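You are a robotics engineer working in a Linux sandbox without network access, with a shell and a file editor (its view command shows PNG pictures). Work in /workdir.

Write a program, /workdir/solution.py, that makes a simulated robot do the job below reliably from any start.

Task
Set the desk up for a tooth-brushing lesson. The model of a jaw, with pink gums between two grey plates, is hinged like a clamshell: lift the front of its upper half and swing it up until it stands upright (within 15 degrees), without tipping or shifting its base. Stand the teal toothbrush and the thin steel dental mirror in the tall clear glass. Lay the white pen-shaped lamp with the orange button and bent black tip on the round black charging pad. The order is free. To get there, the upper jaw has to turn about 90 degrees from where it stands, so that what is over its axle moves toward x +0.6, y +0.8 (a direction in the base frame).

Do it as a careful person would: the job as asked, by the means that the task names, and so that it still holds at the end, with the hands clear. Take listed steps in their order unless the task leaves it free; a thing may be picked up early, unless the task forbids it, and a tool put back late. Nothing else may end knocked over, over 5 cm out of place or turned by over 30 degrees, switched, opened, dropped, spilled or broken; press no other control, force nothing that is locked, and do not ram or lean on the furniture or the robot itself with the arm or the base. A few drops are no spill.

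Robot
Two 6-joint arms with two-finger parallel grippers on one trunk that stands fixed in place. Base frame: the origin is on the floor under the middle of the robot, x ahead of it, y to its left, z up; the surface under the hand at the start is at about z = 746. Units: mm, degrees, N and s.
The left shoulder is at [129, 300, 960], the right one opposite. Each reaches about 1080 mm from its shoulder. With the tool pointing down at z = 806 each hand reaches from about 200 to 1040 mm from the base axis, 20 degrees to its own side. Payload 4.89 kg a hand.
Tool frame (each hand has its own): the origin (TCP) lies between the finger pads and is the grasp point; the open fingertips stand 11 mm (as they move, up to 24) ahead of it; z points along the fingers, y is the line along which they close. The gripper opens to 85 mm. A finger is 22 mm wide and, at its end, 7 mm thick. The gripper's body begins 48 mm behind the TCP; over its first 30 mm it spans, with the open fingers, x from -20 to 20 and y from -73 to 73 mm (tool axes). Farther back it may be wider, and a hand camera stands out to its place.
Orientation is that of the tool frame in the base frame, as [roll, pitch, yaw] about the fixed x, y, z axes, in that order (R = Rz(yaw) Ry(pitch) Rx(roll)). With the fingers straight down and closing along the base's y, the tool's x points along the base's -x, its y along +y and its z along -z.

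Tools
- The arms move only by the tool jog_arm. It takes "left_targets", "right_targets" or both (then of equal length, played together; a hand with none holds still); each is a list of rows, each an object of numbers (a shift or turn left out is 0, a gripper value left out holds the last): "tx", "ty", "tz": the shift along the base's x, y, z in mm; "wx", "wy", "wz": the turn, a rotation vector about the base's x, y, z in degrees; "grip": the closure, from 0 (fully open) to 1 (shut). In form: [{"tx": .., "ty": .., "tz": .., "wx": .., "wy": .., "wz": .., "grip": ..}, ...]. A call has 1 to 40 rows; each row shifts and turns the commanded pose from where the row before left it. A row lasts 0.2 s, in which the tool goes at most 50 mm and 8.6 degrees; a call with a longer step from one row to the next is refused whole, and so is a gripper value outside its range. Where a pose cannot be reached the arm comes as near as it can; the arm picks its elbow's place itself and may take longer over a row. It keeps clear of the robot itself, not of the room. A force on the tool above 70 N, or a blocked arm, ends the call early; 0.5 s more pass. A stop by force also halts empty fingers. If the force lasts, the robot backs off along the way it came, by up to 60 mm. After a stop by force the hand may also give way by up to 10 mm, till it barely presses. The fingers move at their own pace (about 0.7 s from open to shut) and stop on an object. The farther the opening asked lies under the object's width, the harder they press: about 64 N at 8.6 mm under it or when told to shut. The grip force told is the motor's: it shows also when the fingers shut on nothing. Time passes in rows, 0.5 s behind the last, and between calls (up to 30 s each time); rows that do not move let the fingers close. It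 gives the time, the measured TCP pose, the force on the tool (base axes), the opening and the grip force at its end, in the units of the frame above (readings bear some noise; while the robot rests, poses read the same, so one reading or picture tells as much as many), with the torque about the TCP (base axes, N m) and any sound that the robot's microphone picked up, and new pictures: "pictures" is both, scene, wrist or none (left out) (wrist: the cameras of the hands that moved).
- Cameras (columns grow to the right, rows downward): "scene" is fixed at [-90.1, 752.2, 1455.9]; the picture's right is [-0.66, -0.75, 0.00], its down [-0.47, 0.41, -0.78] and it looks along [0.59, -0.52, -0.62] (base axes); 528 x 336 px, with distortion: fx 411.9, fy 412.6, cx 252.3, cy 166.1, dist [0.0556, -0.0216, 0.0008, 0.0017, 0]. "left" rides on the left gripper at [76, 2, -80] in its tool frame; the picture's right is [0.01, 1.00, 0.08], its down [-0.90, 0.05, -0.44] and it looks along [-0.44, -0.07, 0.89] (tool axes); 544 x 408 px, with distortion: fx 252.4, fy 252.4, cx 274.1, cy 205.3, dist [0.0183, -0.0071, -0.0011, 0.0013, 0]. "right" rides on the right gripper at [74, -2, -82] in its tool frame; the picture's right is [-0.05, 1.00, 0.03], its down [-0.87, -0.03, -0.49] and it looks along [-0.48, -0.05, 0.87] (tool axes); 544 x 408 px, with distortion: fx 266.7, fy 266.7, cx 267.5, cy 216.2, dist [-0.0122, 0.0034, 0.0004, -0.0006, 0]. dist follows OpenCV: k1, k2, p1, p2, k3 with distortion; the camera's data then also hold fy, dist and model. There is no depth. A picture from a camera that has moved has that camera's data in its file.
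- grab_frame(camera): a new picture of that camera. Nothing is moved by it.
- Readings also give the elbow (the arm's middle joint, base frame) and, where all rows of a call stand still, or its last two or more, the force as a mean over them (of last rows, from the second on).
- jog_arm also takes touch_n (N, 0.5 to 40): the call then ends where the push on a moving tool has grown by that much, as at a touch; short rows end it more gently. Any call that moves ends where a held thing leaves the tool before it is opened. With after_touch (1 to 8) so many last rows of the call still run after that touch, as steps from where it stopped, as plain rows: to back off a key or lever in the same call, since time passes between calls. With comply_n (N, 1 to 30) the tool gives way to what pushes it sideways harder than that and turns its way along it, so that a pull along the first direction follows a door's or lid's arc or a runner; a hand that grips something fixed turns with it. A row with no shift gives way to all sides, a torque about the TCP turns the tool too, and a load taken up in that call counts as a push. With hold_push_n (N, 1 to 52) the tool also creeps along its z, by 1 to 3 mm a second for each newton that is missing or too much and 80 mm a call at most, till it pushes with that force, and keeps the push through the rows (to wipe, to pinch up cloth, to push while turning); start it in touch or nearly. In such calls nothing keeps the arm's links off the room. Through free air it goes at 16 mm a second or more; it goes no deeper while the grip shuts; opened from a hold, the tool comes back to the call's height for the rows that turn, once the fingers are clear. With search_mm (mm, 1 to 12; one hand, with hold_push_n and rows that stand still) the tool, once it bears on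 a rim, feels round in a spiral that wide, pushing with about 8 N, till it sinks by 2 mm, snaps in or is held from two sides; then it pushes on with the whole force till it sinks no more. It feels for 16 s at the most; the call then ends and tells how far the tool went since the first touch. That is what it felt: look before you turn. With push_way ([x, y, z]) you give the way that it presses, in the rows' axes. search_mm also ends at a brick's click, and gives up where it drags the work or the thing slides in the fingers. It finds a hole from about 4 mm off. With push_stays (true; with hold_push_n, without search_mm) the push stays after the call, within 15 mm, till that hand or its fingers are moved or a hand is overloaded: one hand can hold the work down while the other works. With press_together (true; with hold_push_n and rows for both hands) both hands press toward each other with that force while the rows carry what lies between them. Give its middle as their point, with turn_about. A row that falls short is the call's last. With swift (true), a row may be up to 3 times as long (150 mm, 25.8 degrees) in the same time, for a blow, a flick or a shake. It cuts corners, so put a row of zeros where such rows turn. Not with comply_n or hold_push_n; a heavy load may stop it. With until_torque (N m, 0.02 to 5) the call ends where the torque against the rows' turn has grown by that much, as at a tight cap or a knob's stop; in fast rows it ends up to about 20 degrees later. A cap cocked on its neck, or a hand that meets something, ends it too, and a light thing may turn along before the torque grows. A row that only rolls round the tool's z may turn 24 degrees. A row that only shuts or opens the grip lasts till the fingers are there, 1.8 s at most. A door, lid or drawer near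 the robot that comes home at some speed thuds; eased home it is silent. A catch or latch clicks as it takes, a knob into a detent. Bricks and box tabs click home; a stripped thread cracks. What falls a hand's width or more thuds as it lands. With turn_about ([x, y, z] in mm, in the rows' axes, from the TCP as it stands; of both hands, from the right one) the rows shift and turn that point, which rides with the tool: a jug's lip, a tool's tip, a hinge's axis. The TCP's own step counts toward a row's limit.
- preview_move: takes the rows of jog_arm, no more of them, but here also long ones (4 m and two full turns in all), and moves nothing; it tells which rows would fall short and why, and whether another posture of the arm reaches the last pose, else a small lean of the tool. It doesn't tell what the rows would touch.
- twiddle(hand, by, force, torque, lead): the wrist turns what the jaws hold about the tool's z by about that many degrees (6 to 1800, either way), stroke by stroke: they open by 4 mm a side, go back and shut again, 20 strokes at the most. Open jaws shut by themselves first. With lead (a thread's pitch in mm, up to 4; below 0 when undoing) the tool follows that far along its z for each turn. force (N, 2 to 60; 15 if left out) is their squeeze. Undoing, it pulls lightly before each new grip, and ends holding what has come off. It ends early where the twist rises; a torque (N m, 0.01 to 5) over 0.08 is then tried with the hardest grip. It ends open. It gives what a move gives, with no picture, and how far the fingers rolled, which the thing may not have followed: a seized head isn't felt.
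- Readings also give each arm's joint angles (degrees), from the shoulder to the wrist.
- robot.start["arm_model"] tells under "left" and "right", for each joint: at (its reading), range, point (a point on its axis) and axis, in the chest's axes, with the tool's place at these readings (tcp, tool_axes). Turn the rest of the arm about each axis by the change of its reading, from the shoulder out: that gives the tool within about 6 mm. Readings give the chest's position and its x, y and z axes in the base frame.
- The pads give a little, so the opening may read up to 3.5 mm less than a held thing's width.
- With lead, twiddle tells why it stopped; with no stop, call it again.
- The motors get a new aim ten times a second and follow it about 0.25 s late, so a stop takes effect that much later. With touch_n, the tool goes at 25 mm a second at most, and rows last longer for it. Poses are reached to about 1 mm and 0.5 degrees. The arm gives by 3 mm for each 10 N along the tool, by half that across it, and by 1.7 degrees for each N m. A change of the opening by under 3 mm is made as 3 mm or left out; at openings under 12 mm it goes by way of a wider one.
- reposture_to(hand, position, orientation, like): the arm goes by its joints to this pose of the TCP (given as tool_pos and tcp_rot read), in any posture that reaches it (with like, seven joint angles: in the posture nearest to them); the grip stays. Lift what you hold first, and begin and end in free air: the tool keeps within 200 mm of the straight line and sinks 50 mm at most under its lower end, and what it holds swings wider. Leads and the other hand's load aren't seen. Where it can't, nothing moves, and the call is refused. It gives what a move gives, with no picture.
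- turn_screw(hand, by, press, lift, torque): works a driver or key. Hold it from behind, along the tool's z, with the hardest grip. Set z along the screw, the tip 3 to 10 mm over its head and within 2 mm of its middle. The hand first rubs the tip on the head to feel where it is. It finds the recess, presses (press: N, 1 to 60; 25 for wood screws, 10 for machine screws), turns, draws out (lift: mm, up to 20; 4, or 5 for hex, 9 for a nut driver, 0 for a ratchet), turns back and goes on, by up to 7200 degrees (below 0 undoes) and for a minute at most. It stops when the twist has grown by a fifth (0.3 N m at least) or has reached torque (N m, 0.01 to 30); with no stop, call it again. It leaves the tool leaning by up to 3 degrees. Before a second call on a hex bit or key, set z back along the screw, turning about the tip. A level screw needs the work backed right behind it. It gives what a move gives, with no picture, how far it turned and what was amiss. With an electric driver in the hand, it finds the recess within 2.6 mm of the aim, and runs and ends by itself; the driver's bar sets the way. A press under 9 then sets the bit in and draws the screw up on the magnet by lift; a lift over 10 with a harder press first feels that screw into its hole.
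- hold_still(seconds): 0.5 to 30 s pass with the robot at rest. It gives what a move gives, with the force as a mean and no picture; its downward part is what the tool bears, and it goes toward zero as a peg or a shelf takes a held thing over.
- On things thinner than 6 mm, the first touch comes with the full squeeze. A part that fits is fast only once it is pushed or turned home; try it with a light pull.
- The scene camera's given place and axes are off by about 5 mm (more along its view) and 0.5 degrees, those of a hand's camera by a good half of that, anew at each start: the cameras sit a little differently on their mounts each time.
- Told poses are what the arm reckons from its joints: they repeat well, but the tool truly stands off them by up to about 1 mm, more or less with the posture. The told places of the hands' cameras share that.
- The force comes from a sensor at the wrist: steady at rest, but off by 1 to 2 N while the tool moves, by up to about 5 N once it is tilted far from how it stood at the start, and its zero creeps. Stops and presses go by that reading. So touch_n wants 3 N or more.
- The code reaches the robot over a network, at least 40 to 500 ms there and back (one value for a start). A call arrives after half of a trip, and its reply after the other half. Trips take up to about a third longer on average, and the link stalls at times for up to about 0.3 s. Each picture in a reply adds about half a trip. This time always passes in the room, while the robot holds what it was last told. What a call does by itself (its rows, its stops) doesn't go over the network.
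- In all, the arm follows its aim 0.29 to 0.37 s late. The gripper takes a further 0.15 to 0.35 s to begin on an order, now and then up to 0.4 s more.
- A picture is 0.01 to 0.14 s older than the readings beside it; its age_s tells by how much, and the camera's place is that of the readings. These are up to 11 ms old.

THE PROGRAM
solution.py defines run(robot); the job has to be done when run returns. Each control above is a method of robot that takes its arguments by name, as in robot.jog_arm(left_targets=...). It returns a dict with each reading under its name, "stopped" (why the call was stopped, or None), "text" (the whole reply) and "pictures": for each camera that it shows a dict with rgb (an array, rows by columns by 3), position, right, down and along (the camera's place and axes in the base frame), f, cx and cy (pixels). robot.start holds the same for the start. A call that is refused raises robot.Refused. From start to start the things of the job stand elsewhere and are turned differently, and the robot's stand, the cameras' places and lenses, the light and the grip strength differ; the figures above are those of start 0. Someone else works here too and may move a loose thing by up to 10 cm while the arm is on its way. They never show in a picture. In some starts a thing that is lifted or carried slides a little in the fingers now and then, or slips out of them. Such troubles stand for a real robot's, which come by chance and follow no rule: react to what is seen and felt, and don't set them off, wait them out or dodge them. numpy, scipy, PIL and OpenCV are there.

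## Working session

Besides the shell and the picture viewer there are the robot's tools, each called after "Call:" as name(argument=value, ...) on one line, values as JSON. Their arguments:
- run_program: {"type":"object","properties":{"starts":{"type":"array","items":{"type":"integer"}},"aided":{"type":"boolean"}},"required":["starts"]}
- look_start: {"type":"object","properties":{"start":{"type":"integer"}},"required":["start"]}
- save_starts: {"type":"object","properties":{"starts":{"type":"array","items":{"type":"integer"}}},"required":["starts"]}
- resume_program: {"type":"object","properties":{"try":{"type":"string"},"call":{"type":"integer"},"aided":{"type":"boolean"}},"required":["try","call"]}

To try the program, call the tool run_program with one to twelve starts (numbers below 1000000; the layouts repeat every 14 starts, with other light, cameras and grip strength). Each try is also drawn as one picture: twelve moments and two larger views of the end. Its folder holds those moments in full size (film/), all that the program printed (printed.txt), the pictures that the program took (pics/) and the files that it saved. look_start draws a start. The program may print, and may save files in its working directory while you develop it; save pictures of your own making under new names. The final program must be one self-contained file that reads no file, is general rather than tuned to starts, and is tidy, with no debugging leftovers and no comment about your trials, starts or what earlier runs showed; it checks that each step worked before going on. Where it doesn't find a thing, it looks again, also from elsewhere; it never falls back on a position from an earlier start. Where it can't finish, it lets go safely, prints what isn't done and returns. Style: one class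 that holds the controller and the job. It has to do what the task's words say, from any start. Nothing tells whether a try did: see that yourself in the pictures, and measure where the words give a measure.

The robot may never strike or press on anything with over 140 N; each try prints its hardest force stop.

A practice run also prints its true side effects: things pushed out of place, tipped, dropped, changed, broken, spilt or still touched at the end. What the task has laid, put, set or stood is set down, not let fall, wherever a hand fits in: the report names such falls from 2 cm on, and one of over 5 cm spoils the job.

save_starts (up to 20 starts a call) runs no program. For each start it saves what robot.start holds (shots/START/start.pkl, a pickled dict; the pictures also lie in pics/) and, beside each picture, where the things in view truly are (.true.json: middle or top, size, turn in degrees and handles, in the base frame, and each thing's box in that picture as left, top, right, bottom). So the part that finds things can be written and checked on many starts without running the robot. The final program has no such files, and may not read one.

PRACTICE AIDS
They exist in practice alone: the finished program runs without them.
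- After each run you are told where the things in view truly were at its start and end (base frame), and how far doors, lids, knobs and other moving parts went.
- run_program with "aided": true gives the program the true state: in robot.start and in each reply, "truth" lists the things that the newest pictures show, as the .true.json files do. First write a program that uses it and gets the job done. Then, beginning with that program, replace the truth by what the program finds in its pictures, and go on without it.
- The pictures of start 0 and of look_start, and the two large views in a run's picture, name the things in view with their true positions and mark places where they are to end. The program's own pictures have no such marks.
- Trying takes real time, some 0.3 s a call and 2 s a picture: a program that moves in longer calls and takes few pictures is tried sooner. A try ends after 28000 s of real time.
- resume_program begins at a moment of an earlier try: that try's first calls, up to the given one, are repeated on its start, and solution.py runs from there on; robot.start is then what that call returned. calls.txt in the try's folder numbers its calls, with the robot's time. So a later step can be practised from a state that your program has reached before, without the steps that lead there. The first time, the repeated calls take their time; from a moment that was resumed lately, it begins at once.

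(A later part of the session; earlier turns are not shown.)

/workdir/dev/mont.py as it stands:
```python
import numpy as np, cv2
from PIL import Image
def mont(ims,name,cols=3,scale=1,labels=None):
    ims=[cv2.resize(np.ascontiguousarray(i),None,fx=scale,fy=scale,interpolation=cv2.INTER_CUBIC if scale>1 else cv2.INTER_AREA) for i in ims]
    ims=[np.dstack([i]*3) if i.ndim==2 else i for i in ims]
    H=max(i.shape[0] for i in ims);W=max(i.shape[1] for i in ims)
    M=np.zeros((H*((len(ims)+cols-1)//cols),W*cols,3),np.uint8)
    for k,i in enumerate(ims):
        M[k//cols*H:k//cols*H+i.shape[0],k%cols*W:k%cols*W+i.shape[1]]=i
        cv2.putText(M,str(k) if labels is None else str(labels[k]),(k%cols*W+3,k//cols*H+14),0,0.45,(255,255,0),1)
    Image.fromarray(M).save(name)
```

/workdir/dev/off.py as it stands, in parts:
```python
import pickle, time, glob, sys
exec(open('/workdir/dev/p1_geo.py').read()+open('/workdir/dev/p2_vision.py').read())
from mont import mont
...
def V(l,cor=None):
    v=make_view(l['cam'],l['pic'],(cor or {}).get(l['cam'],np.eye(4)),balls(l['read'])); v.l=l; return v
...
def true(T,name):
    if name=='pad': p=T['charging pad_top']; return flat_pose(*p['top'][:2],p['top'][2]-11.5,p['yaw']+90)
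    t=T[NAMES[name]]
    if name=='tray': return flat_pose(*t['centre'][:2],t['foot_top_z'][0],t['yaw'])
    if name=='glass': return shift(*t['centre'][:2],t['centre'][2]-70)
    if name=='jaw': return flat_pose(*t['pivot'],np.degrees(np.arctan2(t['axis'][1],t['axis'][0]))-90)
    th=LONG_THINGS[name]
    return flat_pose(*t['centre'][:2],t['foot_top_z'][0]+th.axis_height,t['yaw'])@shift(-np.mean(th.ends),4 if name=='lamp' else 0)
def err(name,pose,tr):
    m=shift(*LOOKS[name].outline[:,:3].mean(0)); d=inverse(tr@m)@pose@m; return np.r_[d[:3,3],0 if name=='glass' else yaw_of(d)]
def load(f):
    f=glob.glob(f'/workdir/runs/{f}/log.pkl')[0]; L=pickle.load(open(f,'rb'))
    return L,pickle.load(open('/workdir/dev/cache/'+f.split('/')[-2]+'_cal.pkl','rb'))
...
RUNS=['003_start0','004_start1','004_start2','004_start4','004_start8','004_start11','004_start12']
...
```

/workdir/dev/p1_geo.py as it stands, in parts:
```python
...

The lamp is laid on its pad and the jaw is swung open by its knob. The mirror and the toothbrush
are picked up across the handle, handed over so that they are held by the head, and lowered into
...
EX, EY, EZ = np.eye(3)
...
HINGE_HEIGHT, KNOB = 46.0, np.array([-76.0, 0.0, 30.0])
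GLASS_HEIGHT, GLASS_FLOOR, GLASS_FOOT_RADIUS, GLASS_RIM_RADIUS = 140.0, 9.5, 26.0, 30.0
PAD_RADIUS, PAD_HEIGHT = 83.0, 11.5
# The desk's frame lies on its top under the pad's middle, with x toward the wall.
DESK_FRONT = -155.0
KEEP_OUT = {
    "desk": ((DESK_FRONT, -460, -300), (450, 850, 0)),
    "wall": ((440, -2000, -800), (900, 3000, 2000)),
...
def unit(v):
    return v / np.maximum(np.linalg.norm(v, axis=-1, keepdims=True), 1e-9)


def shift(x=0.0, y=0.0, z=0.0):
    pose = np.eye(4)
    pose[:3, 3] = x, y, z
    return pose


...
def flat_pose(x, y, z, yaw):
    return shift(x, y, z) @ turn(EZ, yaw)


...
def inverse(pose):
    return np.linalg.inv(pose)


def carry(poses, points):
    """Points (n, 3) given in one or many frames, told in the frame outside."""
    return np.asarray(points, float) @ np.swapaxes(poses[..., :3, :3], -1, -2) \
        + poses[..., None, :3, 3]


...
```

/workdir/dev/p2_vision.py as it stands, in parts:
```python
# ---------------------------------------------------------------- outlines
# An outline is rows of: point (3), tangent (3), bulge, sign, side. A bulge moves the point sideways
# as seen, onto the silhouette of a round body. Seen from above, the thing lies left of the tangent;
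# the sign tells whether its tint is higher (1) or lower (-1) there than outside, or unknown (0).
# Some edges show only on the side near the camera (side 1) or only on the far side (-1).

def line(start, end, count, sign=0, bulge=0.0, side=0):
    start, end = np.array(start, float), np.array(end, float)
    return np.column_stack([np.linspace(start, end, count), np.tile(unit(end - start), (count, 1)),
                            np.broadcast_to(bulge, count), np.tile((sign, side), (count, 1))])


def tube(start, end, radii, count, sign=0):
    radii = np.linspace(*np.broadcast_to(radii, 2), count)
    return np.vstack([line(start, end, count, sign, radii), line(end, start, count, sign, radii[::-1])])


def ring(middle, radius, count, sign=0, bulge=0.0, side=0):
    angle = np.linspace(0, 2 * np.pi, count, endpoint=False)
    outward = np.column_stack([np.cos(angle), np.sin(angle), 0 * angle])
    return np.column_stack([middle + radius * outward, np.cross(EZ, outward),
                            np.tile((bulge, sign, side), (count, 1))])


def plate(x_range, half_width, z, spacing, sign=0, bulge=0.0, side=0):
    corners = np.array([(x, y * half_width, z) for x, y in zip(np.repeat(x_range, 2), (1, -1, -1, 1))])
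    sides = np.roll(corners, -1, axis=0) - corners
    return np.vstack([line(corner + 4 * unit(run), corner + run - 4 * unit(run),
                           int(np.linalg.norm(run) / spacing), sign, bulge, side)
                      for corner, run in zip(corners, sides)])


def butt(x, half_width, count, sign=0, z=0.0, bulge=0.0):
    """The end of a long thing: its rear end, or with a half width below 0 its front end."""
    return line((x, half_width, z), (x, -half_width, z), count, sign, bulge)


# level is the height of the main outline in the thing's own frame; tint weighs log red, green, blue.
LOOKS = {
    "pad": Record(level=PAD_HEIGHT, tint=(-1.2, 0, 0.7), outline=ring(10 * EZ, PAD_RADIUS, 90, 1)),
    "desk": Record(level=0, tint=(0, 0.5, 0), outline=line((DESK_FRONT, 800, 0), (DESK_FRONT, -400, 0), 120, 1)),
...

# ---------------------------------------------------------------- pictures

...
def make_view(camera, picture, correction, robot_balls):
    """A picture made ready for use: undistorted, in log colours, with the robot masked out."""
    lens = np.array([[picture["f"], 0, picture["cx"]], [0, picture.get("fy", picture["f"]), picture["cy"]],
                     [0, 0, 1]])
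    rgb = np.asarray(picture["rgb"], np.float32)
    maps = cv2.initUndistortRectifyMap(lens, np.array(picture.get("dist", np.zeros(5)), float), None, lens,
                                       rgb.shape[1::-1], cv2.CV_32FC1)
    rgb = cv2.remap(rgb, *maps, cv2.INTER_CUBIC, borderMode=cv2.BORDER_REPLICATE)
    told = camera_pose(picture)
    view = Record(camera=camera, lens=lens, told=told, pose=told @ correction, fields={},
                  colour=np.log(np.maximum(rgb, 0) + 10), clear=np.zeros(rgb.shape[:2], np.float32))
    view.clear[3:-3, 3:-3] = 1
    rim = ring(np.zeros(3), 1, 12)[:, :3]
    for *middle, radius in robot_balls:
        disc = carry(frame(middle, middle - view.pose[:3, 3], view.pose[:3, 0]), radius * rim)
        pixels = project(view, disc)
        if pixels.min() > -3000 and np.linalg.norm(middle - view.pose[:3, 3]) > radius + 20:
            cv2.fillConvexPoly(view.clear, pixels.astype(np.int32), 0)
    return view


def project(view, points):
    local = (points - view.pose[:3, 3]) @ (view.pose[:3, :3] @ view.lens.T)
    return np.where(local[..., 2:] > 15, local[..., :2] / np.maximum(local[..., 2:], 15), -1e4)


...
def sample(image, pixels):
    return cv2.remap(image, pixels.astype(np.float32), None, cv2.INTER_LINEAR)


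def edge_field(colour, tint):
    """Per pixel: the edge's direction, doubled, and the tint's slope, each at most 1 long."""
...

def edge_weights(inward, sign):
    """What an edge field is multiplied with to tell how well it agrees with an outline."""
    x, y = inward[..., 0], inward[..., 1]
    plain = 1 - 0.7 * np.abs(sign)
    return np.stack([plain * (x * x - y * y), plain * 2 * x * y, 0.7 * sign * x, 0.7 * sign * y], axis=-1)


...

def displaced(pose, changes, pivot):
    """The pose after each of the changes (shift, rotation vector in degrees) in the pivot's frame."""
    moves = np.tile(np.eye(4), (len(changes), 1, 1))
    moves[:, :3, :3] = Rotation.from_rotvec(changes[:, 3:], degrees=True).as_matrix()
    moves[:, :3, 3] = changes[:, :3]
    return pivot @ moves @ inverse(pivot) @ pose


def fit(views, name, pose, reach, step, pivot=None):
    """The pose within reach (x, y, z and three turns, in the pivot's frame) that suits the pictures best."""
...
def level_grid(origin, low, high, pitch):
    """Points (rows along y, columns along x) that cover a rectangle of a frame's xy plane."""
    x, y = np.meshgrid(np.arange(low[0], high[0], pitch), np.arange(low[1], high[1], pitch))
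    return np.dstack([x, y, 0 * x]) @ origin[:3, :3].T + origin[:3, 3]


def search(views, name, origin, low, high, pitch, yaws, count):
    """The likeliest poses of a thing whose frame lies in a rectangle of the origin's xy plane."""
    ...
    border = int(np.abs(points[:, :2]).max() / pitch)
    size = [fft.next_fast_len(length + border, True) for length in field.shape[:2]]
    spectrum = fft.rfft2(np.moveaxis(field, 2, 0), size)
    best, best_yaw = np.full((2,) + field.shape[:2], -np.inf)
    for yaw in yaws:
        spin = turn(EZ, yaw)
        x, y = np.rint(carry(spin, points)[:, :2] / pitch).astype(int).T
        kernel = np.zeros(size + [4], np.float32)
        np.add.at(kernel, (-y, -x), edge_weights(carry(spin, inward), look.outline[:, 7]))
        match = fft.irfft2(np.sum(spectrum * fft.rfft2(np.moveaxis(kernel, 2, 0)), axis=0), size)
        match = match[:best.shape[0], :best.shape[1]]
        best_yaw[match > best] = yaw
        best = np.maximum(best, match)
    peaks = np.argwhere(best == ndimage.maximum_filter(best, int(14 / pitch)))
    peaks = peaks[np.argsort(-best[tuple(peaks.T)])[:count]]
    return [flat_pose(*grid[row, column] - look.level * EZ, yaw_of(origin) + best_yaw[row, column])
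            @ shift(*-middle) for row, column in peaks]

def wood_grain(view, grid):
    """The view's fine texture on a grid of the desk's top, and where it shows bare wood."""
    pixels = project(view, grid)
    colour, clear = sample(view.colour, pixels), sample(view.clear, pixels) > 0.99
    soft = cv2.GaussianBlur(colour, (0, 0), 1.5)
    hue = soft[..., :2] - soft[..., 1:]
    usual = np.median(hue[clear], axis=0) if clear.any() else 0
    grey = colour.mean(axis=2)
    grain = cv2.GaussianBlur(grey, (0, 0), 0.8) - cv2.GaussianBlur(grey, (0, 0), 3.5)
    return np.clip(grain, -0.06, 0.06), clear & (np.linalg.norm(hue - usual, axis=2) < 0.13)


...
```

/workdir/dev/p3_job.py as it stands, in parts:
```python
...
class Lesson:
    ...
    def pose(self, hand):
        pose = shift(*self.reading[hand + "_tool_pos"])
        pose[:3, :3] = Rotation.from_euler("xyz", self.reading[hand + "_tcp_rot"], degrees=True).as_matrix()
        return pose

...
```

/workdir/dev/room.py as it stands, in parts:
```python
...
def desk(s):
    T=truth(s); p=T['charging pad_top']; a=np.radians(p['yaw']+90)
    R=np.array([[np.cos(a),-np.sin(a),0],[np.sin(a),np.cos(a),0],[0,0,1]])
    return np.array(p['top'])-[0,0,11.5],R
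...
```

```bash
cd /workdir/dev && python - <<'E'
s=open('p2_vision.py').read()
a=s.index('# ---------------------------------------------------------------- outlines'); b=s.index('# ---------------------------------------------------------------- pictures')
s=s[:a]+'''# ---------------------------------------------------------------- outlines
# An outline is rows of: point (3), tangent (3), bulge, kind (2), side. Seen from above, the thing
# lies left of the tangent. A bulge moves the point sideways as seen, onto the silhouette of a round
# body. Some edges show only on the side near the camera (side 1) or only on the far side (-1).

# Kinds of edge: the tint is higher or lower inside than outside, there is any edge, or there is none.
HIGHER, LOWER, ANY, NONE = (0.3, 0.7), (0.3, -0.7), (1.0, 0.0), (-1.0, 0.0)


def line(start, end, count, kind, bulge=0.0, side=0):
    start, end = np.array(start, float), np.array(end, float)
    return np.column_stack([np.linspace(start, end, count), np.tile(unit(end - start), (count, 1)),
                            np.broadcast_to(bulge, count), np.tile((*kind, side), (count, 1))])


def tube(start, end, radii, count, kind):
    radii = np.linspace(*np.broadcast_to(radii, 2), count)
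    return np.vstack([line(start, end, count, kind, radii), line(end, start, count, kind, radii[::-1])])


def ring(middle, radii, count, kind, bulge=0.0, side=0, degrees=(0, 360)):
    angle = np.radians(np.linspace(*degrees, 2 * count + 1)[1::2])
    outward = np.column_stack([np.cos(angle), np.sin(angle), 0 * angle])
    return np.column_stack([middle + radii * outward, unit(radii * np.cross(EZ, outward)),
                            np.tile((bulge, *kind, side), (count, 1))])


def plate(x_range, half_width, z, spacing, kind, bulge=0.0, side=0):
    corners = np.array([(x, y * half_width, z) for x, y in zip(np.repeat(x_range, 2), (1, -1, -1, 1))])
    return np.vstack([line(corner + 3 * unit(run), corner + run - 3 * unit(run),
                           int(np.linalg.norm(run) / spacing), kind, bulge, side)
                      for corner, run in zip(corners, np.roll(corners, -1, axis=0) - corners)])


def butt(x, half_width, count, kind, bulge):
    """The end of a long thing: its rear end, or with a half width below 0 its front end."""
    return line((x, half_width, 0), (x, -half_width, 0), count, kind, bulge)


def appearance(level, tint, enough, *parts):
    """How a thing looks: the height of its main outline in its own frame, the weights of log red,
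    green and blue that set it off, the agreement at which it counts as seen, and its outline."""
    return Record(level=level, tint=tint, enough=enough, outline=np.vstack(parts))


UPPER_JAW = (plate((-90.8, 6.6), 27.5, 8.6, 5, HIGHER, 1.8), ring(KNOB, 8.5, 30, ANY, 2))
LOWER_JAW = (plate((-90.6, 7), 40.7, -39.6, 6, HIGHER, 2, side=1),
             ring((-31.5, 0, -32), (52, 35, 0), 36, LOWER, side=1, degrees=(95, 265)))
BRUSH_HANDLE = (tube((5, 0, 0), (115, 0, 0), 6, 22, HIGHER), butt(2, 3, 7, HIGHER, 2),
                tube((124, 0, -3), (150, 0, -3), 2.7, 9, HIGHER), tube((-14, 0, 0), (-4, 0, 0), 6, 3, NONE))
LOOKS = {
    "desk": appearance(0, (0, 0.5, 0), 0, line((DESK_FRONT, 800, 0), (DESK_FRONT, -400, 0), 120, HIGHER)),
    "pad": appearance(PAD_HEIGHT, (-1.2, 0, 0.7), 0.8, ring(10 * EZ, PAD_RADIUS, 90, HIGHER)),
    "tray": appearance(13, (0, 0, 0), 0.45, plate((-59, 59), 99, 13, 6, ANY)),
    "jaw": appearance(8.6, (-0.8, 0, 1), 0.45, *UPPER_JAW, *LOWER_JAW),
    "upper jaw": appearance(8.6, (-0.8, 0, 1), 0.3, *UPPER_JAW),
    "lower jaw": appearance(-39.6, (-0.8, 0, 1), 0.35, *LOWER_JAW),
    "glass": appearance(
        GLASS_HEIGHT, (-1.6, 0, 1.6), 0.25,
        tube((0, 0, 6), (0, 0, 134), (GLASS_FOOT_RADIUS, GLASS_RIM_RADIUS), 16, HIGHER),
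        ring(GLASS_HEIGHT * EZ, GLASS_RIM_RADIUS, 60, HIGHER, side=-1),
        ring(EZ, GLASS_FOOT_RADIUS, 24, HIGHER, side=1)),
    "lamp": appearance(
        0, (-0.2, 0, 0.7), 0.5,
        tube((-57, 0, 1), (57, 0, 1), 12.3, 20, HIGHER), butt(-60, 6, 6, HIGHER, 5), butt(60, -6, 6, HIGHER, 5),
        ring((35, 0, 12.4), 6.7, 12, LOWER), tube((70, 0, 0), (112, 0, 0), 3.8, 9, LOWER)),
    "toothbrush": appearance(0, (-0.6, 0.6, 0), 0.45, *BRUSH_HANDLE, plate((157, 178), 4.8, 9, 3.5, ANY)),
    "held toothbrush": appearance(
        0, (-0.6, 0.6, 0), 0.3, *BRUSH_HANDLE, line((0, 0, -3), (0, 0, 3), 7, ANY),
        line((179, 0, -4), (179, 0, 8), 6, ANY), butt(179, -4, 5, ANY, 0)),
    "mirror": appearance(
        0, (0, 0.3, 0.3), 0.3,
        tube((2, 0, 0), (106, 0, 0), 3.3, 22, HIGHER), butt(1, 2, 5, HIGHER, 1),
        tube((110, 0, 0), (127, 0, 0), 1.5, 4, HIGHER), ring((140, 0, -1), 10, 28, HIGHER),
        tube((-24, 0, 0), (-4, 0, 0), 3.3, 4, NONE), tube((154, 0, 0), (174, 0, 0), 3.3, 4, NONE)),
    "held mirror": appearance(
        0, (0, 0, 0), 0.2,
        tube((2, 0, 0), (106, 0, 0), 3.4, 22, ANY), butt(0, 2, 5, ANY, 0), line((0, 0, -2), (0, 0, 2), 5, ANY),
        tube((110, 0, 0), (127, 0, 0), 1.5, 6, ANY), ring((140, 0, -1), 10.3, 20, ANY),
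        tube((-16, 0, 0), (-4, 0, 0), 3.4, 4, NONE)),
}


'''+s[b:]
a=s.index('def edge_weights'); b=s.index('def displaced')
s=s[:a]+'''def edge_weights(inward, outline):
    """What an edge field is multiplied with to tell how well it agrees with an outline."""
    x, y, plain, signed = inward[..., 0], inward[..., 1], outline[:, 7], outline[:, 8]
    return np.stack([plain * (x * x - y * y), plain * 2 * x * y, signed * x, signed * y], axis=-1)


def agreement(views, name, poses, blur=0.0):
    """For each pose, how well the pictures show the thing's outline there: 0 not at all, 1 fully."""
    look = LOOKS[name]
    bulge, side = look.outline[:, 6], look.outline[:, 9]
    points = carry(poses, look.outline[:, :3])
    tangents = look.outline[:, 3:6] @ np.swapaxes(poses[:, :3, :3], 1, 2)
    total = most = 0
    for view in views:
        if (look.tint, blur) not in view.fields:
            field = edge_field(view.colour, look.tint) * view.clear[..., None]
            view.fields[look.tint, blur] = cv2.GaussianBlur(field, (0, 0), blur) if blur else field
        sight = points - view.pose[:3, 3]
        across = np.cross(sight, tangents)
        span = np.linalg.norm(across, axis=2)
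        edge = points + across * (bulge / np.sqrt(np.maximum(span ** 2 - bulge ** 2, 1)))[..., None]
        share = span / np.linalg.norm(sight, axis=2) * (side * across[..., 2] <= 0)
        pixels = project(view, edge)
        inward = unit(project(view, edge + tangents) - pixels)[..., ::-1] * (1, -1)
        found = sample(view.fields[look.tint, blur], pixels) * edge_weights(inward, look.outline)
        total = total + np.sum(share * found.sum(axis=2), axis=1)
        most = most + np.sum(share * (0.3 + 0.7 * sample(view.clear, pixels)), axis=1)
    return total / (most + 1)


'''+s[b:]
s=s.replace("ring(np.zeros(3), 1, 12)","ring(np.zeros(3), 1, 12, ANY)").replace("edge_weights(carry(spin, inward), look.outline[:, 7])","edge_weights(carry(spin, inward), look.outline)")
s=s.replace('''def wood_grain''','''def find(views, name, origin, low, high):
    """The poses, best first, at which a thing may rest in a rectangle of the origin's xy plane."""
    is_round = name in ("glass", "pad")
    guesses = search(views, name, origin, low, high, 2.0, [0] if is_round else range(0, 360, 2), 40)
    if not is_round:
        half_turn = flat_pose(2 * LOOKS[name].outline[:, 0].mean(), 0, 0, 180)
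        guesses += [guess @ half_turn for guess in guesses]
    order = np.argsort(-agreement(views, name, np.array(guesses), 1.5))
    reach = (6, 4, 3, 0, 0, 0 if is_round else 3)
    found = [fit(views, name, guesses[index], reach, (2, 2, 3, 0, 0, 1.5)) for index in order[:4]]
    return sorted(found, key=lambda result: -result.score)


def find_capsules(views, desk):
    """The middles of the small purple things that lie about on the desk."""
    grid = level_grid(desk @ shift(z=7), *WORK_AREA, 3.0)
    purple = seen = 0
    for view in views:
        pixels = project(view, grid)
        red, green, blue = np.moveaxis(sample(view.colour, pixels), 2, 0)
        clear = sample(view.clear, pixels)
        purple, seen = purple + clear * (blue > green + 0.05) * (red > green + 0.1), seen + clear
    labels, count = ndimage.label(ndimage.binary_opening(purple > 0.4 * seen + 0.1))
    return [grid[labels == label].mean(axis=0) for label in range(1, count + 1)]


def wood_grain''')
open('p2_vision.py','w').write(s)
s=open('p1_geo.py').read()
s=s.replace('DESK_FRONT = -155.0\n','DESK_FRONT = -155.0\nWORK_AREA = ((-230, -130), (330, 860))\n')
open('p1_geo.py','w').write(s)
E
cat > t_find.py <<'E'
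from off import *
HEIGHT={'lamp':11,'toothbrush':5.5,'mirror':7.5,'glass':0,'jaw':46,'tray':0}
def rep(vs,name,c,area,tag):
    t=time.time(); r=find(vs,name,c.desk@shift(z=HEIGHT[name]),*area); tr=true(vs[-1].l['T'],name)
    print('  ',tag,name,err(name,r[0].pose,tr),[(round(float(x.score),2),int(np.linalg.norm(err(name,x.pose,tr)[:2]))) for x in r],round(time.time()-t,1))
for name in sys.argv[1:] or HEIGHT:
  for f in RUNS:
    L,c=load(f)
    vs=[V(l,c.corrections) for l in L if l['tag'] in('start','survey')][1:]
    if name=='caps': print([np.round(carry(inverse(c.desk),[p])[0][:2]) for p in find_capsules(vs,c.desk)]); continue
    rep(vs,name,c,WORK_AREA,f[9:]+' wide')
  for f in RUNS if name!='caps' else ():
    L,c=load(f)
    for l in [l for l in L if l['tag']=='locate '+name][:1]+[l for l in L if l['tag']=='confirm '+name][:1]:
        m=carry(inverse(c.desk)@true(l['T'],name),LOOKS[name].outline[:,:3]).mean(0)[:2]
        rep([V(l,c.corrections)],name,c,(m-210,m+210),f[9:]+' '+l['tag'][:3])
E
python t_find.py caps mirror glass toothbrush
```

```text
[array([ 84., 396.]), array([119., 464.]), array([ 48., 496.]), array([115., 565.])]
[array([136., 464.]), array([ 40., 499.]), array([142., 523.]), array([ 90., 540.])]
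[array([106., 398.]), array([ 37., 459.]), array([108., 496.]), array([ 86., 540.])]
[array([ 18., 440.]), array([129., 455.]), array([ 78., 470.]), array([ 85., 541.])]
[array([ 60., 382.]), array([ 34., 473.]), array([136., 474.]), array([ 86., 540.])]
[array([ 97., 373.]), array([125., 452.]), array([ 34., 479.]), array([ 87., 536.])]
[array([ 54., 419.]), array([126., 463.]), array([ 86., 504.]), array([ 86., 536.])]
   0 wide mirror [-1.4  1.9  1.9 -0.3] [(0.41, 2), (0.28, 19), (0.24, 521), (0.22, 529)] 2.5
   1 wide mirror [-1.1  1.3  2.  -0.8] [(0.47, 1), (0.37, 48), (0.26, 490), (0.25, 120)] 2.6
   2 wide mirror [ 0.1  1.5  3.2 -0.5] [(0.42, 1), (0.29, 309), (0.28, 333), (0.28, 351)] 2.4
   4 wide mirror [-9.1  3.5  1.7  1.2] [(0.35, 9), (0.24, 344), (0.23, 377), (0.23, 366)] 2.4
   8 wide mirror [-0.4 -0.  -4.1  0.3] [(0.51, 0), (0.35, 21), (0.28, 181), (0.27, 180)] 2.2
   11 wide mirror [-2.9 -0.1  0.7  0.2] [(0.37, 2), (0.34, 37), (0.28, 315), (0.25, 276)] 2.3
   12 wide mirror [-4.1  0.8  6.3 -0.4] [(0.44, 4), (0.34, 37), (0.25, 236), (0.24, 607)] 2.4
   0 loc mirror [-2.3  0.2 -0.4 -0. ] [(0.7, 2), (0.46, 99), (0.38, 144), (0.34, 163)] 0.4
   0 con mirror [-62.2   0.3   4.9 179.5] [(0.48, 62), (0.41, 89), (0.36, 103), (0.35, 97)] 0.4
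   1 loc mirror [-0.9  0.3 -0.1 -0.6] [(0.7, 0), (0.49, 43), (0.47, 12), (0.33, 162)] 0.4
   1 con mirror [-0.  -0.  -0.4 -0.5] [(0.58, 0), (0.46, 37), (0.39, 23), (0.25, 215)] 0.4
   2 loc mirror [-1.2 -0.   1.   0.1] [(0.75, 1), (0.5, 42), (0.47, 10), (0.44, 18)] 0.4
   2 con mirror [-0.4 -0.1  3.5 -0.1] [(0.61, 0), (0.58, 0), (0.46, 41), (0.4, 19)] 0.4
   4 loc mirror [-1.3  0.1 -0.9  0.6] [(0.63, 1), (0.4, 55), (0.4, 19), (0.31, 159)] 0.4
   4 con mirror [-2.   0.   0.6  0.6] [(0.77, 1), (0.44, 19), (0.42, 44), (0.36, 45)] 0.4
   8 loc mirror [-1.8  0.1  1.1  0.3] [(0.73, 1), (0.47, 61), (0.41, 102), (0.39, 19)] 0.4
   8 con mirror [-1.1  0.2  3.1  0.3] [(0.63, 1), (0.41, 185), (0.38, 190), (0.37, 180)] 0.4
   11 loc mirror [-2.  -1.4  0.3  0.4] [(0.75, 2), (0.45, 36), (0.44, 63), (0.31, 164)] 0.4
   11 con mirror [-0.8 -1.5 -1.8  0.1] [(0.61, 1), (0.52, 61), (0.46, 37), (0.26, 75)] 0.4
   12 loc mirror [-38.2  -0.4   8.2 178.7] [(0.6, 38), (0.47, 19), (0.41, 28), (0.28, 65)] 0.3
   12 con mirror [ 50.3 -29.6   7.2  10.5] [(0.42, 58), (0.38, 51), (0.38, 40), (0.35, 42)] 0.3
   0 wide glass [-0.8  0.4  1.1  0. ] [(0.67, 0), (0.18, 326), (0.17, 270), (0.11, 465)] 0.8
   1 wide glass [-0.7 -0.9 -1.1  0. ] [(0.62, 1), (0.17, 296), (0.15, 183), (0.13, 25)] 0.8
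   2 wide glass [-0.8  0.1  1.4  0. ] [(0.52, 0), (0.21, 506), (0.17, 424), (0.11, 612)] 0.8
   4 wide glass [0.8 0.6 0.9 0. ] [(0.41, 0), (0.12, 341), (0.11, 315), (0.1, 283)] 0.8
   8 wide glass [ 1.2 -0.7  0.8  0. ] [(0.56, 1), (0.16, 347), (0.13, 269), (0.13, 428)] 0.8
   11 wide glass [ 1.2 -1.1  0.9  0. ] [(0.57, 1), (0.31, 5), (0.16, 284), (0.14, 535)] 0.9
   12 wide glass [0.1 0.4 3.1 0. ] [(0.51, 0), (0.14, 481), (0.12, 91), (0.1, 278)] 0.8
   0 loc glass [-1.   0.4  0.2  0. ] [(0.91, 1), (0.36, 162), (0.33, 205), (0.24, 156)] 0.1
   0 con glass [0.3 0.3 0.4 0. ] [(0.8, 0), (0.51, 146), (0.32, 236), (0.28, 77)] 0.1
   1 loc glass [-0.6  0.  -1.   0. ] [(0.85, 0), (0.34, 152), (0.3, 212), (0.27, 140)] 0.1
   1 con glass [-0.1 -1.8  0.4  0. ] [(0.76, 1), (0.32, 76), (0.32, 158), (0.31, 94)] 0.1
   2 loc glass [0.2 0.6 1.3 0. ] [(0.71, 0), (0.43, 129), (0.39, 124), (0.37, 119)] 0.1
   2 con glass [-1.   0.1 -0.4  0. ] [(0.73, 1), (0.41, 95), (0.37, 168), (0.27, 180)] 0.1
   4 loc glass [0.5 0.4 0.8 0. ] [(0.78, 0), (0.43, 100), (0.43, 102), (0.26, 77)] 0.1
   8 loc glass [ 0.6 -0.2  1.1  0. ] [(0.83, 0), (0.4, 60), (0.31, 44), (0.23, 170)] 0.1
   8 con glass [ 2.1 -0.6  0.4  0. ] [(0.74, 2), (0.44, 80), (0.35, 186), (0.32, 94)] 0.1
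   11 loc glass [ 0.5 -0.5  0.4  0. ] [(0.81, 0), (0.46, 96), (0.44, 93), (0.38, 93)] 0.1
   11 con glass [ 5.9 -1.1  6.3  0. ] [(0.45, 6), (0.43, 76), (0.33, 75), (0.28, 178)] 0.1
   12 loc glass [-0.8  0.2  1.5  0. ] [(0.82, 0), (0.3, 153), (0.28, 85), (0.17, 180)] 0.1
   12 con glass [0.7 0.  0.4 0. ] [(0.69, 0), (0.53, 114), (0.31, 50), (0.27, 227)] 0.1
   0 wide toothbrush [ 0.7 -0.   1.3  0.4] [(0.72, 0), (0.52, 12), (0.47, 8), (0.42, 14)] 1.9
   1 wide toothbrush [-0.1  0.3 -1.3 -0.3] [(0.76, 0), (0.54, 14), (0.52, 8), (0.45, 15)] 1.9
   2 wide toothbrush [ 0.9  0.6  1.7 -0.4] [(0.73, 1), (0.63, 5), (0.53, 12), (0.52, 9)] 1.8
   4 wide toothbrush [ 0.3 -0.   0.6  0.2] [(0.71, 0), (0.48, 8), (0.27, 338), (0.23, 320)] 1.8
   8 wide toothbrush [-1.2  0.9 -0.4  0.2] [(0.72, 1), (0.55, 10), (0.49, 7), (0.44, 14)] 1.8
   11 wide toothbrush [-0.8  1.3  0.3 -0. ] [(0.71, 1), (0.51, 13), (0.48, 7), (0.45, 16)] 1.9
   12 wide toothbrush [ 0.4  1.5  2.7 -0.6] [(0.77, 1), (0.54, 9), (0.53, 16), (0.46, 52)] 1.8
   0 loc toothbrush [ 0.  -0.5  1.6  0.5] [(0.87, 0), (0.62, 13), (0.59, 103), (0.55, 9)] 0.4
   0 con toothbrush [ 0.2 -0.7  2.5  0.3] [(0.89, 0), (0.63, 13), (0.6, 106), (0.49, 60)] 0.4
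   1 loc toothbrush [-1.3  0.6 -1.6 -0.4] [(0.87, 1), (0.63, 16), (0.57, 9), (0.53, 17)] 0.4
   1 con toothbrush [-0.8  0.5 -1.9 -0.3] [(0.78, 0), (0.62, 9), (0.5, 16), (0.49, 16)] 0.4
   2 loc toothbrush [ 1.4  0.2  1.9 -0.3] [(0.86, 1), (0.65, 12), (0.58, 49), (0.58, 14)] 0.4
   2 con toothbrush [ 1.   0.8  1.6 -0.5] [(0.82, 1), (0.63, 8), (0.53, 14), (0.49, 11)] 0.4
   4 loc toothbrush [-0.2 -0.1 -0.1 -0. ] [(0.84, 0), (0.61, 13), (0.52, 14), (0.51, 8)] 0.4
   4 con toothbrush [ 0.8 -0.4 -0.1  0.2] [(0.82, 0), (0.58, 9), (0.3, 156), (0.28, 152)] 0.4
   8 loc toothbrush [-0.3  0.4 -1.1  0.4] [(0.88, 0), (0.67, 10), (0.54, 8), (0.51, 38)] 0.4
   8 con toothbrush [-1.3  0.7  1.9  0.2] [(0.86, 1), (0.6, 14), (0.46, 57), (0.45, 39)] 0.4
   11 loc toothbrush [-1.   1.2 -0.5 -0.1] [(0.87, 1), (0.62, 15), (0.59, 7), (0.53, 61)] 0.4
   11 con toothbrush [-0.9  1.4  1.9 -0. ] [(0.88, 1), (0.62, 14), (0.57, 105), (0.56, 58)] 0.4
   12 loc toothbrush [-0.8  1.9  0.9 -0.5] [(0.83, 2), (0.64, 12), (0.57, 8), (0.52, 13)] 0.4
   12 con toothbrush [-1.3  1.4  3.  -0.5] [(0.87, 1), (0.65, 10), (0.49, 13), (0.47, 6)] 0.4
```

```bash
cd /workdir/dev && python - <<'E'
s=open('p2_vision.py').read()
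a=s.index('def find(views'); b=s.index('def find_capsules')
s=s[:a]+'''def settle(views, name, pose):
    """The best fit for a resting thing that is within a few mm of the given pose."""
    return fit(views, name, pose, (6, 4, 3, 0, 0, 0 if name in ROUND_THINGS else 3), (2, 2, 3, 0, 0, 1))


def find(views, name, origin, low, high):
    """The fits, best first, for a thing that rests in a rectangle of the origin's xy plane."""
    guesses = search(views, name, origin, low, high, 2.0, [0] if name in ROUND_THINGS else range(0, 360, 2), 40)
    order = np.argsort(-agreement(views, name, np.array(guesses), 1.5))
    found = [settle(views, name, guesses[index]) for index in order[:4]]
    if name not in ROUND_THINGS:
        half_turn = flat_pose(2 * LOOKS[name].outline[:, 0].mean(), 0, 0, 180)
        slides = np.array([way @ shift(along) for way in (np.eye(4), half_turn) for along in range(-100, 101, 2)])
        found = [settle(views, name, first.pose @ slides[np.argmax(agreement(views, name, first.pose @ slides))])
                 for first in found]
    return sorted(found, key=lambda result: -result.score)


'''+s[b:]
s=s.replace('UPPER_JAW = (','ROUND_THINGS = ("glass", "pad")\nUPPER_JAW = (')
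open('p2_vision.py','w').write(s)
s=open('t_find.py').read().replace("round(time.time()-t,1))","round(time.time()-t,1),'true',round(settle(vs,name,tr).score,2))")
open('t_find.py','w').write(s)
E
python t_find.py mirror jaw lamp tray
```

```text
   0 wide mirror [-1.5  2.  -0.2 -0.4] [(0.41, 2), (0.41, 2), (0.27, 521), (0.25, 530)] 4.2 true 0.41
   1 wide mirror [-1.1  1.3  2.  -0.9] [(0.47, 1), (0.47, 1), (0.26, 490), (0.25, 120)] 3.9 true 0.47
   2 wide mirror [ 0.1  1.4  3.4 -0.5] [(0.42, 1), (0.29, 309), (0.28, 334), (0.28, 351)] 3.8 true 0.42
   4 wide mirror [-9.1  3.5  1.7  1.4] [(0.35, 9), (0.24, 344), (0.24, 344), (0.23, 366)] 3.7 true 0.34
   8 wide mirror [-0.3 -0.2 -4.4  0.4] [(0.51, 0), (0.51, 0), (0.28, 181), (0.28, 181)] 4.0 true 0.51
   11 wide mirror [-2.7 -0.1  1.   0.3] [(0.37, 2), (0.37, 2), (0.28, 315), (0.28, 315)] 4.0 true 0.37
   12 wide mirror [-4.   0.8  6.1 -0.4] [(0.44, 4), (0.44, 4), (0.25, 605), (0.25, 236)] 3.5 true 0.44
   0 loc mirror [-2.3  0.3 -0.2 -0.2] [(0.7, 2), (0.47, 99), (0.4, 147), (0.32, 154)] 0.6 true 0.7
   0 con mirror [-62.2   0.1   5.2 179.7] [(0.48, 62), (0.43, 95), (0.43, 95), (0.41, 87)] 0.6 true 0.61
   1 loc mirror [-0.9  0.3 -0.1 -0.6] [(0.7, 0), (0.7, 1), (0.33, 162), (0.32, 141)] 0.6 true 0.7
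   1 con mirror [-0.5 -0.   0.9 -0.6] [(0.63, 0), (0.47, 39), (0.39, 23), (0.3, 268)] 0.6 true 0.63
   2 loc mirror [-1.2 -0.2  1.1  0.1] [(0.75, 1), (0.75, 1), (0.51, 42), (0.35, 155)] 0.7 true 0.75
   2 con mirror [-0.4 -0.   3.5 -0.2] [(0.61, 0), (0.61, 0), (0.47, 43), (0.4, 19)] 0.7 true 0.61
   4 loc mirror [-1.3  0.  -0.7  0.8] [(0.63, 1), (0.63, 1), (0.63, 2), (0.32, 155)] 0.7 true 0.63
   4 con mirror [-2.   0.1  0.6  0.6] [(0.77, 2), (0.76, 2), (0.44, 19), (0.4, 50)] 0.7 true 0.77
   8 loc mirror [-1.7 -0.1  0.8  0.5] [(0.73, 1), (0.73, 1), (0.41, 102), (0.39, 19)] 0.7 true 0.74
   8 con mirror [-1.1  0.2  3.2  0.4] [(0.63, 1), (0.63, 1), (0.42, 186), (0.36, 182)] 0.7 true 0.63
   11 loc mirror [-2.  -1.4  0.4  0.4] [(0.75, 2), (0.75, 2), (0.75, 2), (0.31, 164)] 0.7 true 0.75
   11 con mirror [-0.7 -1.5 -1.7  0.1] [(0.61, 1), (0.61, 1), (0.6, 1), (0.25, 75)] 0.6 true 0.61
   12 loc mirror [-62.3  -0.8   7.5 179.9] [(0.62, 62), (0.6, 38), (0.6, 38), (0.31, 63)] 0.7 true 0.57
   12 con mirror [ 50.2 -29.6   7.3  10.5] [(0.42, 58), (0.42, 58), (0.42, 58), (0.36, 62)] 0.6 true 0.59
   0 wide jaw [-0.4 -0.1  1.1  0.8] [(0.74, 0), (0.74, 0), (0.2, 349), (0.18, 45)] 6.2 true 0.74
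   1 wide jaw [-0.5  0.2 -1.3 -0.3] [(0.75, 0), (0.75, 0), (0.2, 372), (0.2, 355)] 6.5 true 0.75
   2 wide jaw [-0.5  1.7  0.5 -0.1] [(0.74, 1), (0.74, 1), (0.18, 359), (0.18, 379)] 6.2 true 0.74
   4 wide jaw [-0.2  0.3  0.6 -0.1] [(0.68, 0), (0.68, 0), (0.68, 0), (0.19, 349)] 6.3 true 0.68
   8 wide jaw [ 0.4 -0.3 -0.1  0.4] [(0.69, 0), (0.69, 0), (0.2, 342), (0.19, 421)] 6.0 true 0.69
   11 wide jaw [ 0.4 -0.5  0.4  0.2] [(0.73, 0), (0.73, 0), (0.19, 369), (0.19, 369)] 6.3 true 0.73
   12 wide jaw [-0.6 -0.8  2.7  0.9] [(0.72, 1), (0.72, 1), (0.72, 1), (0.21, 384)] 6.4 true 0.72
   0 loc jaw [-0.3  0.9  0.1  0.7] [(0.8, 0), (0.8, 0), (0.8, 1), (0.25, 47)] 1.0 true 0.8
   0 con jaw [-4.5  0.4  1.3  0.5] [(0.66, 4), (0.63, 24), (0.62, 24), (0.27, 86)] 0.9 true 0.66
   1 loc jaw [-0.1 -0.7 -0.4 -0. ] [(0.78, 0), (0.78, 0), (0.78, 0), (0.24, 158)] 1.0 true 0.78
   1 con jaw [-0.8  0.2 -0.7 -0.5] [(0.65, 0), (0.65, 1), (0.32, 214), (0.29, 234)] 1.0 true 0.64
   2 loc jaw [-0.   1.6  1.1  0.2] [(0.77, 1), (0.77, 1), (0.77, 1), (0.29, 162)] 1.0 true 0.77
   2 con jaw [-3.2  1.8  2.6 -0.2] [(0.66, 3), (0.66, 3), (0.37, 188), (0.31, 138)] 1.0 true 0.66
   4 loc jaw [0.5 0.5 0.8 0.3] [(0.76, 0), (0.76, 0), (0.76, 0), (0.3, 172)] 1.0 true 0.76
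   4 con jaw [-2.6 -0.   0.9 -0.3] [(0.61, 2), (0.49, 216), (0.48, 216), (0.25, 88)] 1.1 true 0.61
   8 loc jaw [0.1 1.3 1.3 0.1] [(0.8, 1), (0.8, 1), (0.25, 51), (0.17, 141)] 1.0 true 0.8
   8 con jaw [-3.2 -0.   2.  -0.1] [(0.67, 3), (0.67, 2), (0.36, 168), (0.34, 224)] 0.9 true 0.67
   11 loc jaw [ 1.  -0.5  1.3  0. ] [(0.79, 1), (0.79, 1), (0.79, 1), (0.28, 115)] 1.0 true 0.79
   11 con jaw [ 0.3 -1.7  1.  -0.1] [(0.65, 1), (0.65, 1), (0.65, 1), (0.29, 215)] 1.1 true 0.65
   12 loc jaw [-0.1  0.3  3.9  0.5] [(0.79, 0), (0.79, 0), (0.31, 90), (0.28, 94)] 1.1 true 0.79
   12 con jaw [-3.6 -0.4  2.7  0.3] [(0.7, 3), (0.7, 3), (0.36, 19), (0.31, 31)] 1.0 true 0.7
   0 wide lamp [-0.3  0.9  1.3  0.5] [(0.78, 0), (0.78, 0), (0.78, 0), (0.78, 1)] 3.5 true 0.78
   1 wide lamp [ 0.1 -0.6  0.3 -0.3] [(0.75, 0), (0.75, 0), (0.37, 480), (0.37, 481)] 3.6 true 0.75
   2 wide lamp [0.  0.9 0.5 0.3] [(0.83, 0), (0.83, 0), (0.83, 0), (0.83, 0)] 3.4 true 0.83
   4 wide lamp [-0.7  0.7  1.4  0.2] [(0.72, 1), (0.72, 1), (0.72, 1), (0.72, 1)] 3.6 true 0.72
   8 wide lamp [-0.3  1.5 -0.1  0. ] [(0.63, 1), (0.63, 1), (0.63, 1), (0.27, 410)] 3.3 true 0.63
   11 wide lamp [ 0.4 -0.3 -0.  -0.5] [(0.75, 0), (0.75, 0), (0.75, 0), (0.3, 213)] 3.5 true 0.75
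   12 wide lamp [-0.8  0.4  3.  -0.4] [(0.81, 0), (0.81, 0), (0.81, 0), (0.81, 0)] 3.5 true 0.81
   0 loc lamp [-1.5  0.   2.9  0.6] [(0.93, 1), (0.93, 1), (0.92, 1), (0.91, 1)] 0.5 true 0.93
   0 con lamp [-1.7  0.2 -1.1  0.7] [(0.83, 1), (0.83, 1), (0.83, 1), (0.83, 1)] 0.5 true 0.83
   1 loc lamp [-0.1 -0.6  3.  -0.1] [(0.95, 0), (0.95, 0), (0.94, 0), (0.89, 0)] 0.6 true 0.95
   1 con lamp [-0.1 -1.4  2.6 -0.1] [(0.88, 1), (0.88, 1), (0.88, 1), (0.88, 1)] 0.6 true 0.88
   2 loc lamp [-0.2  0.7  4.1  0.1] [(0.92, 0), (0.92, 0), (0.92, 0), (0.88, 1)] 0.6 true 0.92
   2 con lamp [-2.9  0.1 -3.1  0.2] [(0.8, 2), (0.8, 2), (0.79, 2), (0.58, 53)] 0.6 true 0.8
   4 loc lamp [-0.6  0.3  1.1  0.1] [(0.91, 0), (0.91, 0), (0.91, 0), (0.91, 0)] 0.6 true 0.91
   4 con lamp [-0.7  0.2  2.3  0. ] [(0.88, 0), (0.88, 0), (0.88, 0), (0.87, 0)] 0.5 true 0.88
   8 loc lamp [-0.2  0.8 -0.4 -0.3] [(0.87, 0), (0.87, 0), (0.87, 0), (0.42, 228)] 0.5 true 0.87
   8 con lamp [-0.3  1.1  1.4 -0.3] [(0.78, 1), (0.78, 1), (0.78, 1), (0.77, 1)] 0.5 true 0.78
   11 loc lamp [ 0.9 -0.  -2.7 -0.5] [(0.8, 0), (0.8, 0), (0.8, 0), (0.47, 76)] 0.5 true 0.8
   11 con lamp [-0.8 -1.7  3.4 -0.7] [(0.85, 1), (0.85, 2), (0.85, 1), (0.32, 57)] 0.5 true 0.85
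   12 loc lamp [ 0.2  0.3  4.9 -0.4] [(0.93, 0), (0.93, 0), (0.93, 0), (0.92, 0)] 0.6 true 0.93
   12 con lamp [ 0.1  0.5  1.  -0.5] [(0.78, 0), (0.78, 0), (0.78, 0), (0.78, 0)] 0.6 true 0.78
   0 wide tray [-0.3  0.6  1.6  0.5] [(0.69, 0), (0.41, 38), (0.3, 595), (0.29, 570)] 4.0 true 0.69
   1 wide tray [  -1.7   -0.7   -3.7 -179.7] [(0.7, 1), (0.62, 1), (0.39, 34), (0.33, 166)] 4.2 true 0.7
   2 wide tray [-1.4 -0.6  1.6 -0.3] [(0.7, 1), (0.44, 15), (0.39, 50), (0.3, 201)] 4.2 true 0.7
   4 wide tray [-0.2  1.   1.8  0.4] [(0.53, 1), (0.53, 0), (0.37, 4), (0.29, 29)] 4.1 true 0.53
   8 wide tray [-1.   2.3 -0.5 -0.2] [(0.67, 2), (0.67, 2), (0.39, 21), (0.28, 85)] 4.3 true 0.67
   11 wide tray [ -3.7   1.5  -0.  179.8] [(0.64, 4), (0.64, 3), (0.39, 21), (0.26, 208)] 4.2 true 0.64
   12 wide tray [-0.8  3.2  2.2 -0.2] [(0.66, 3), (0.66, 3), (0.3, 192), (0.29, 185)] 4.5 true 0.66
```

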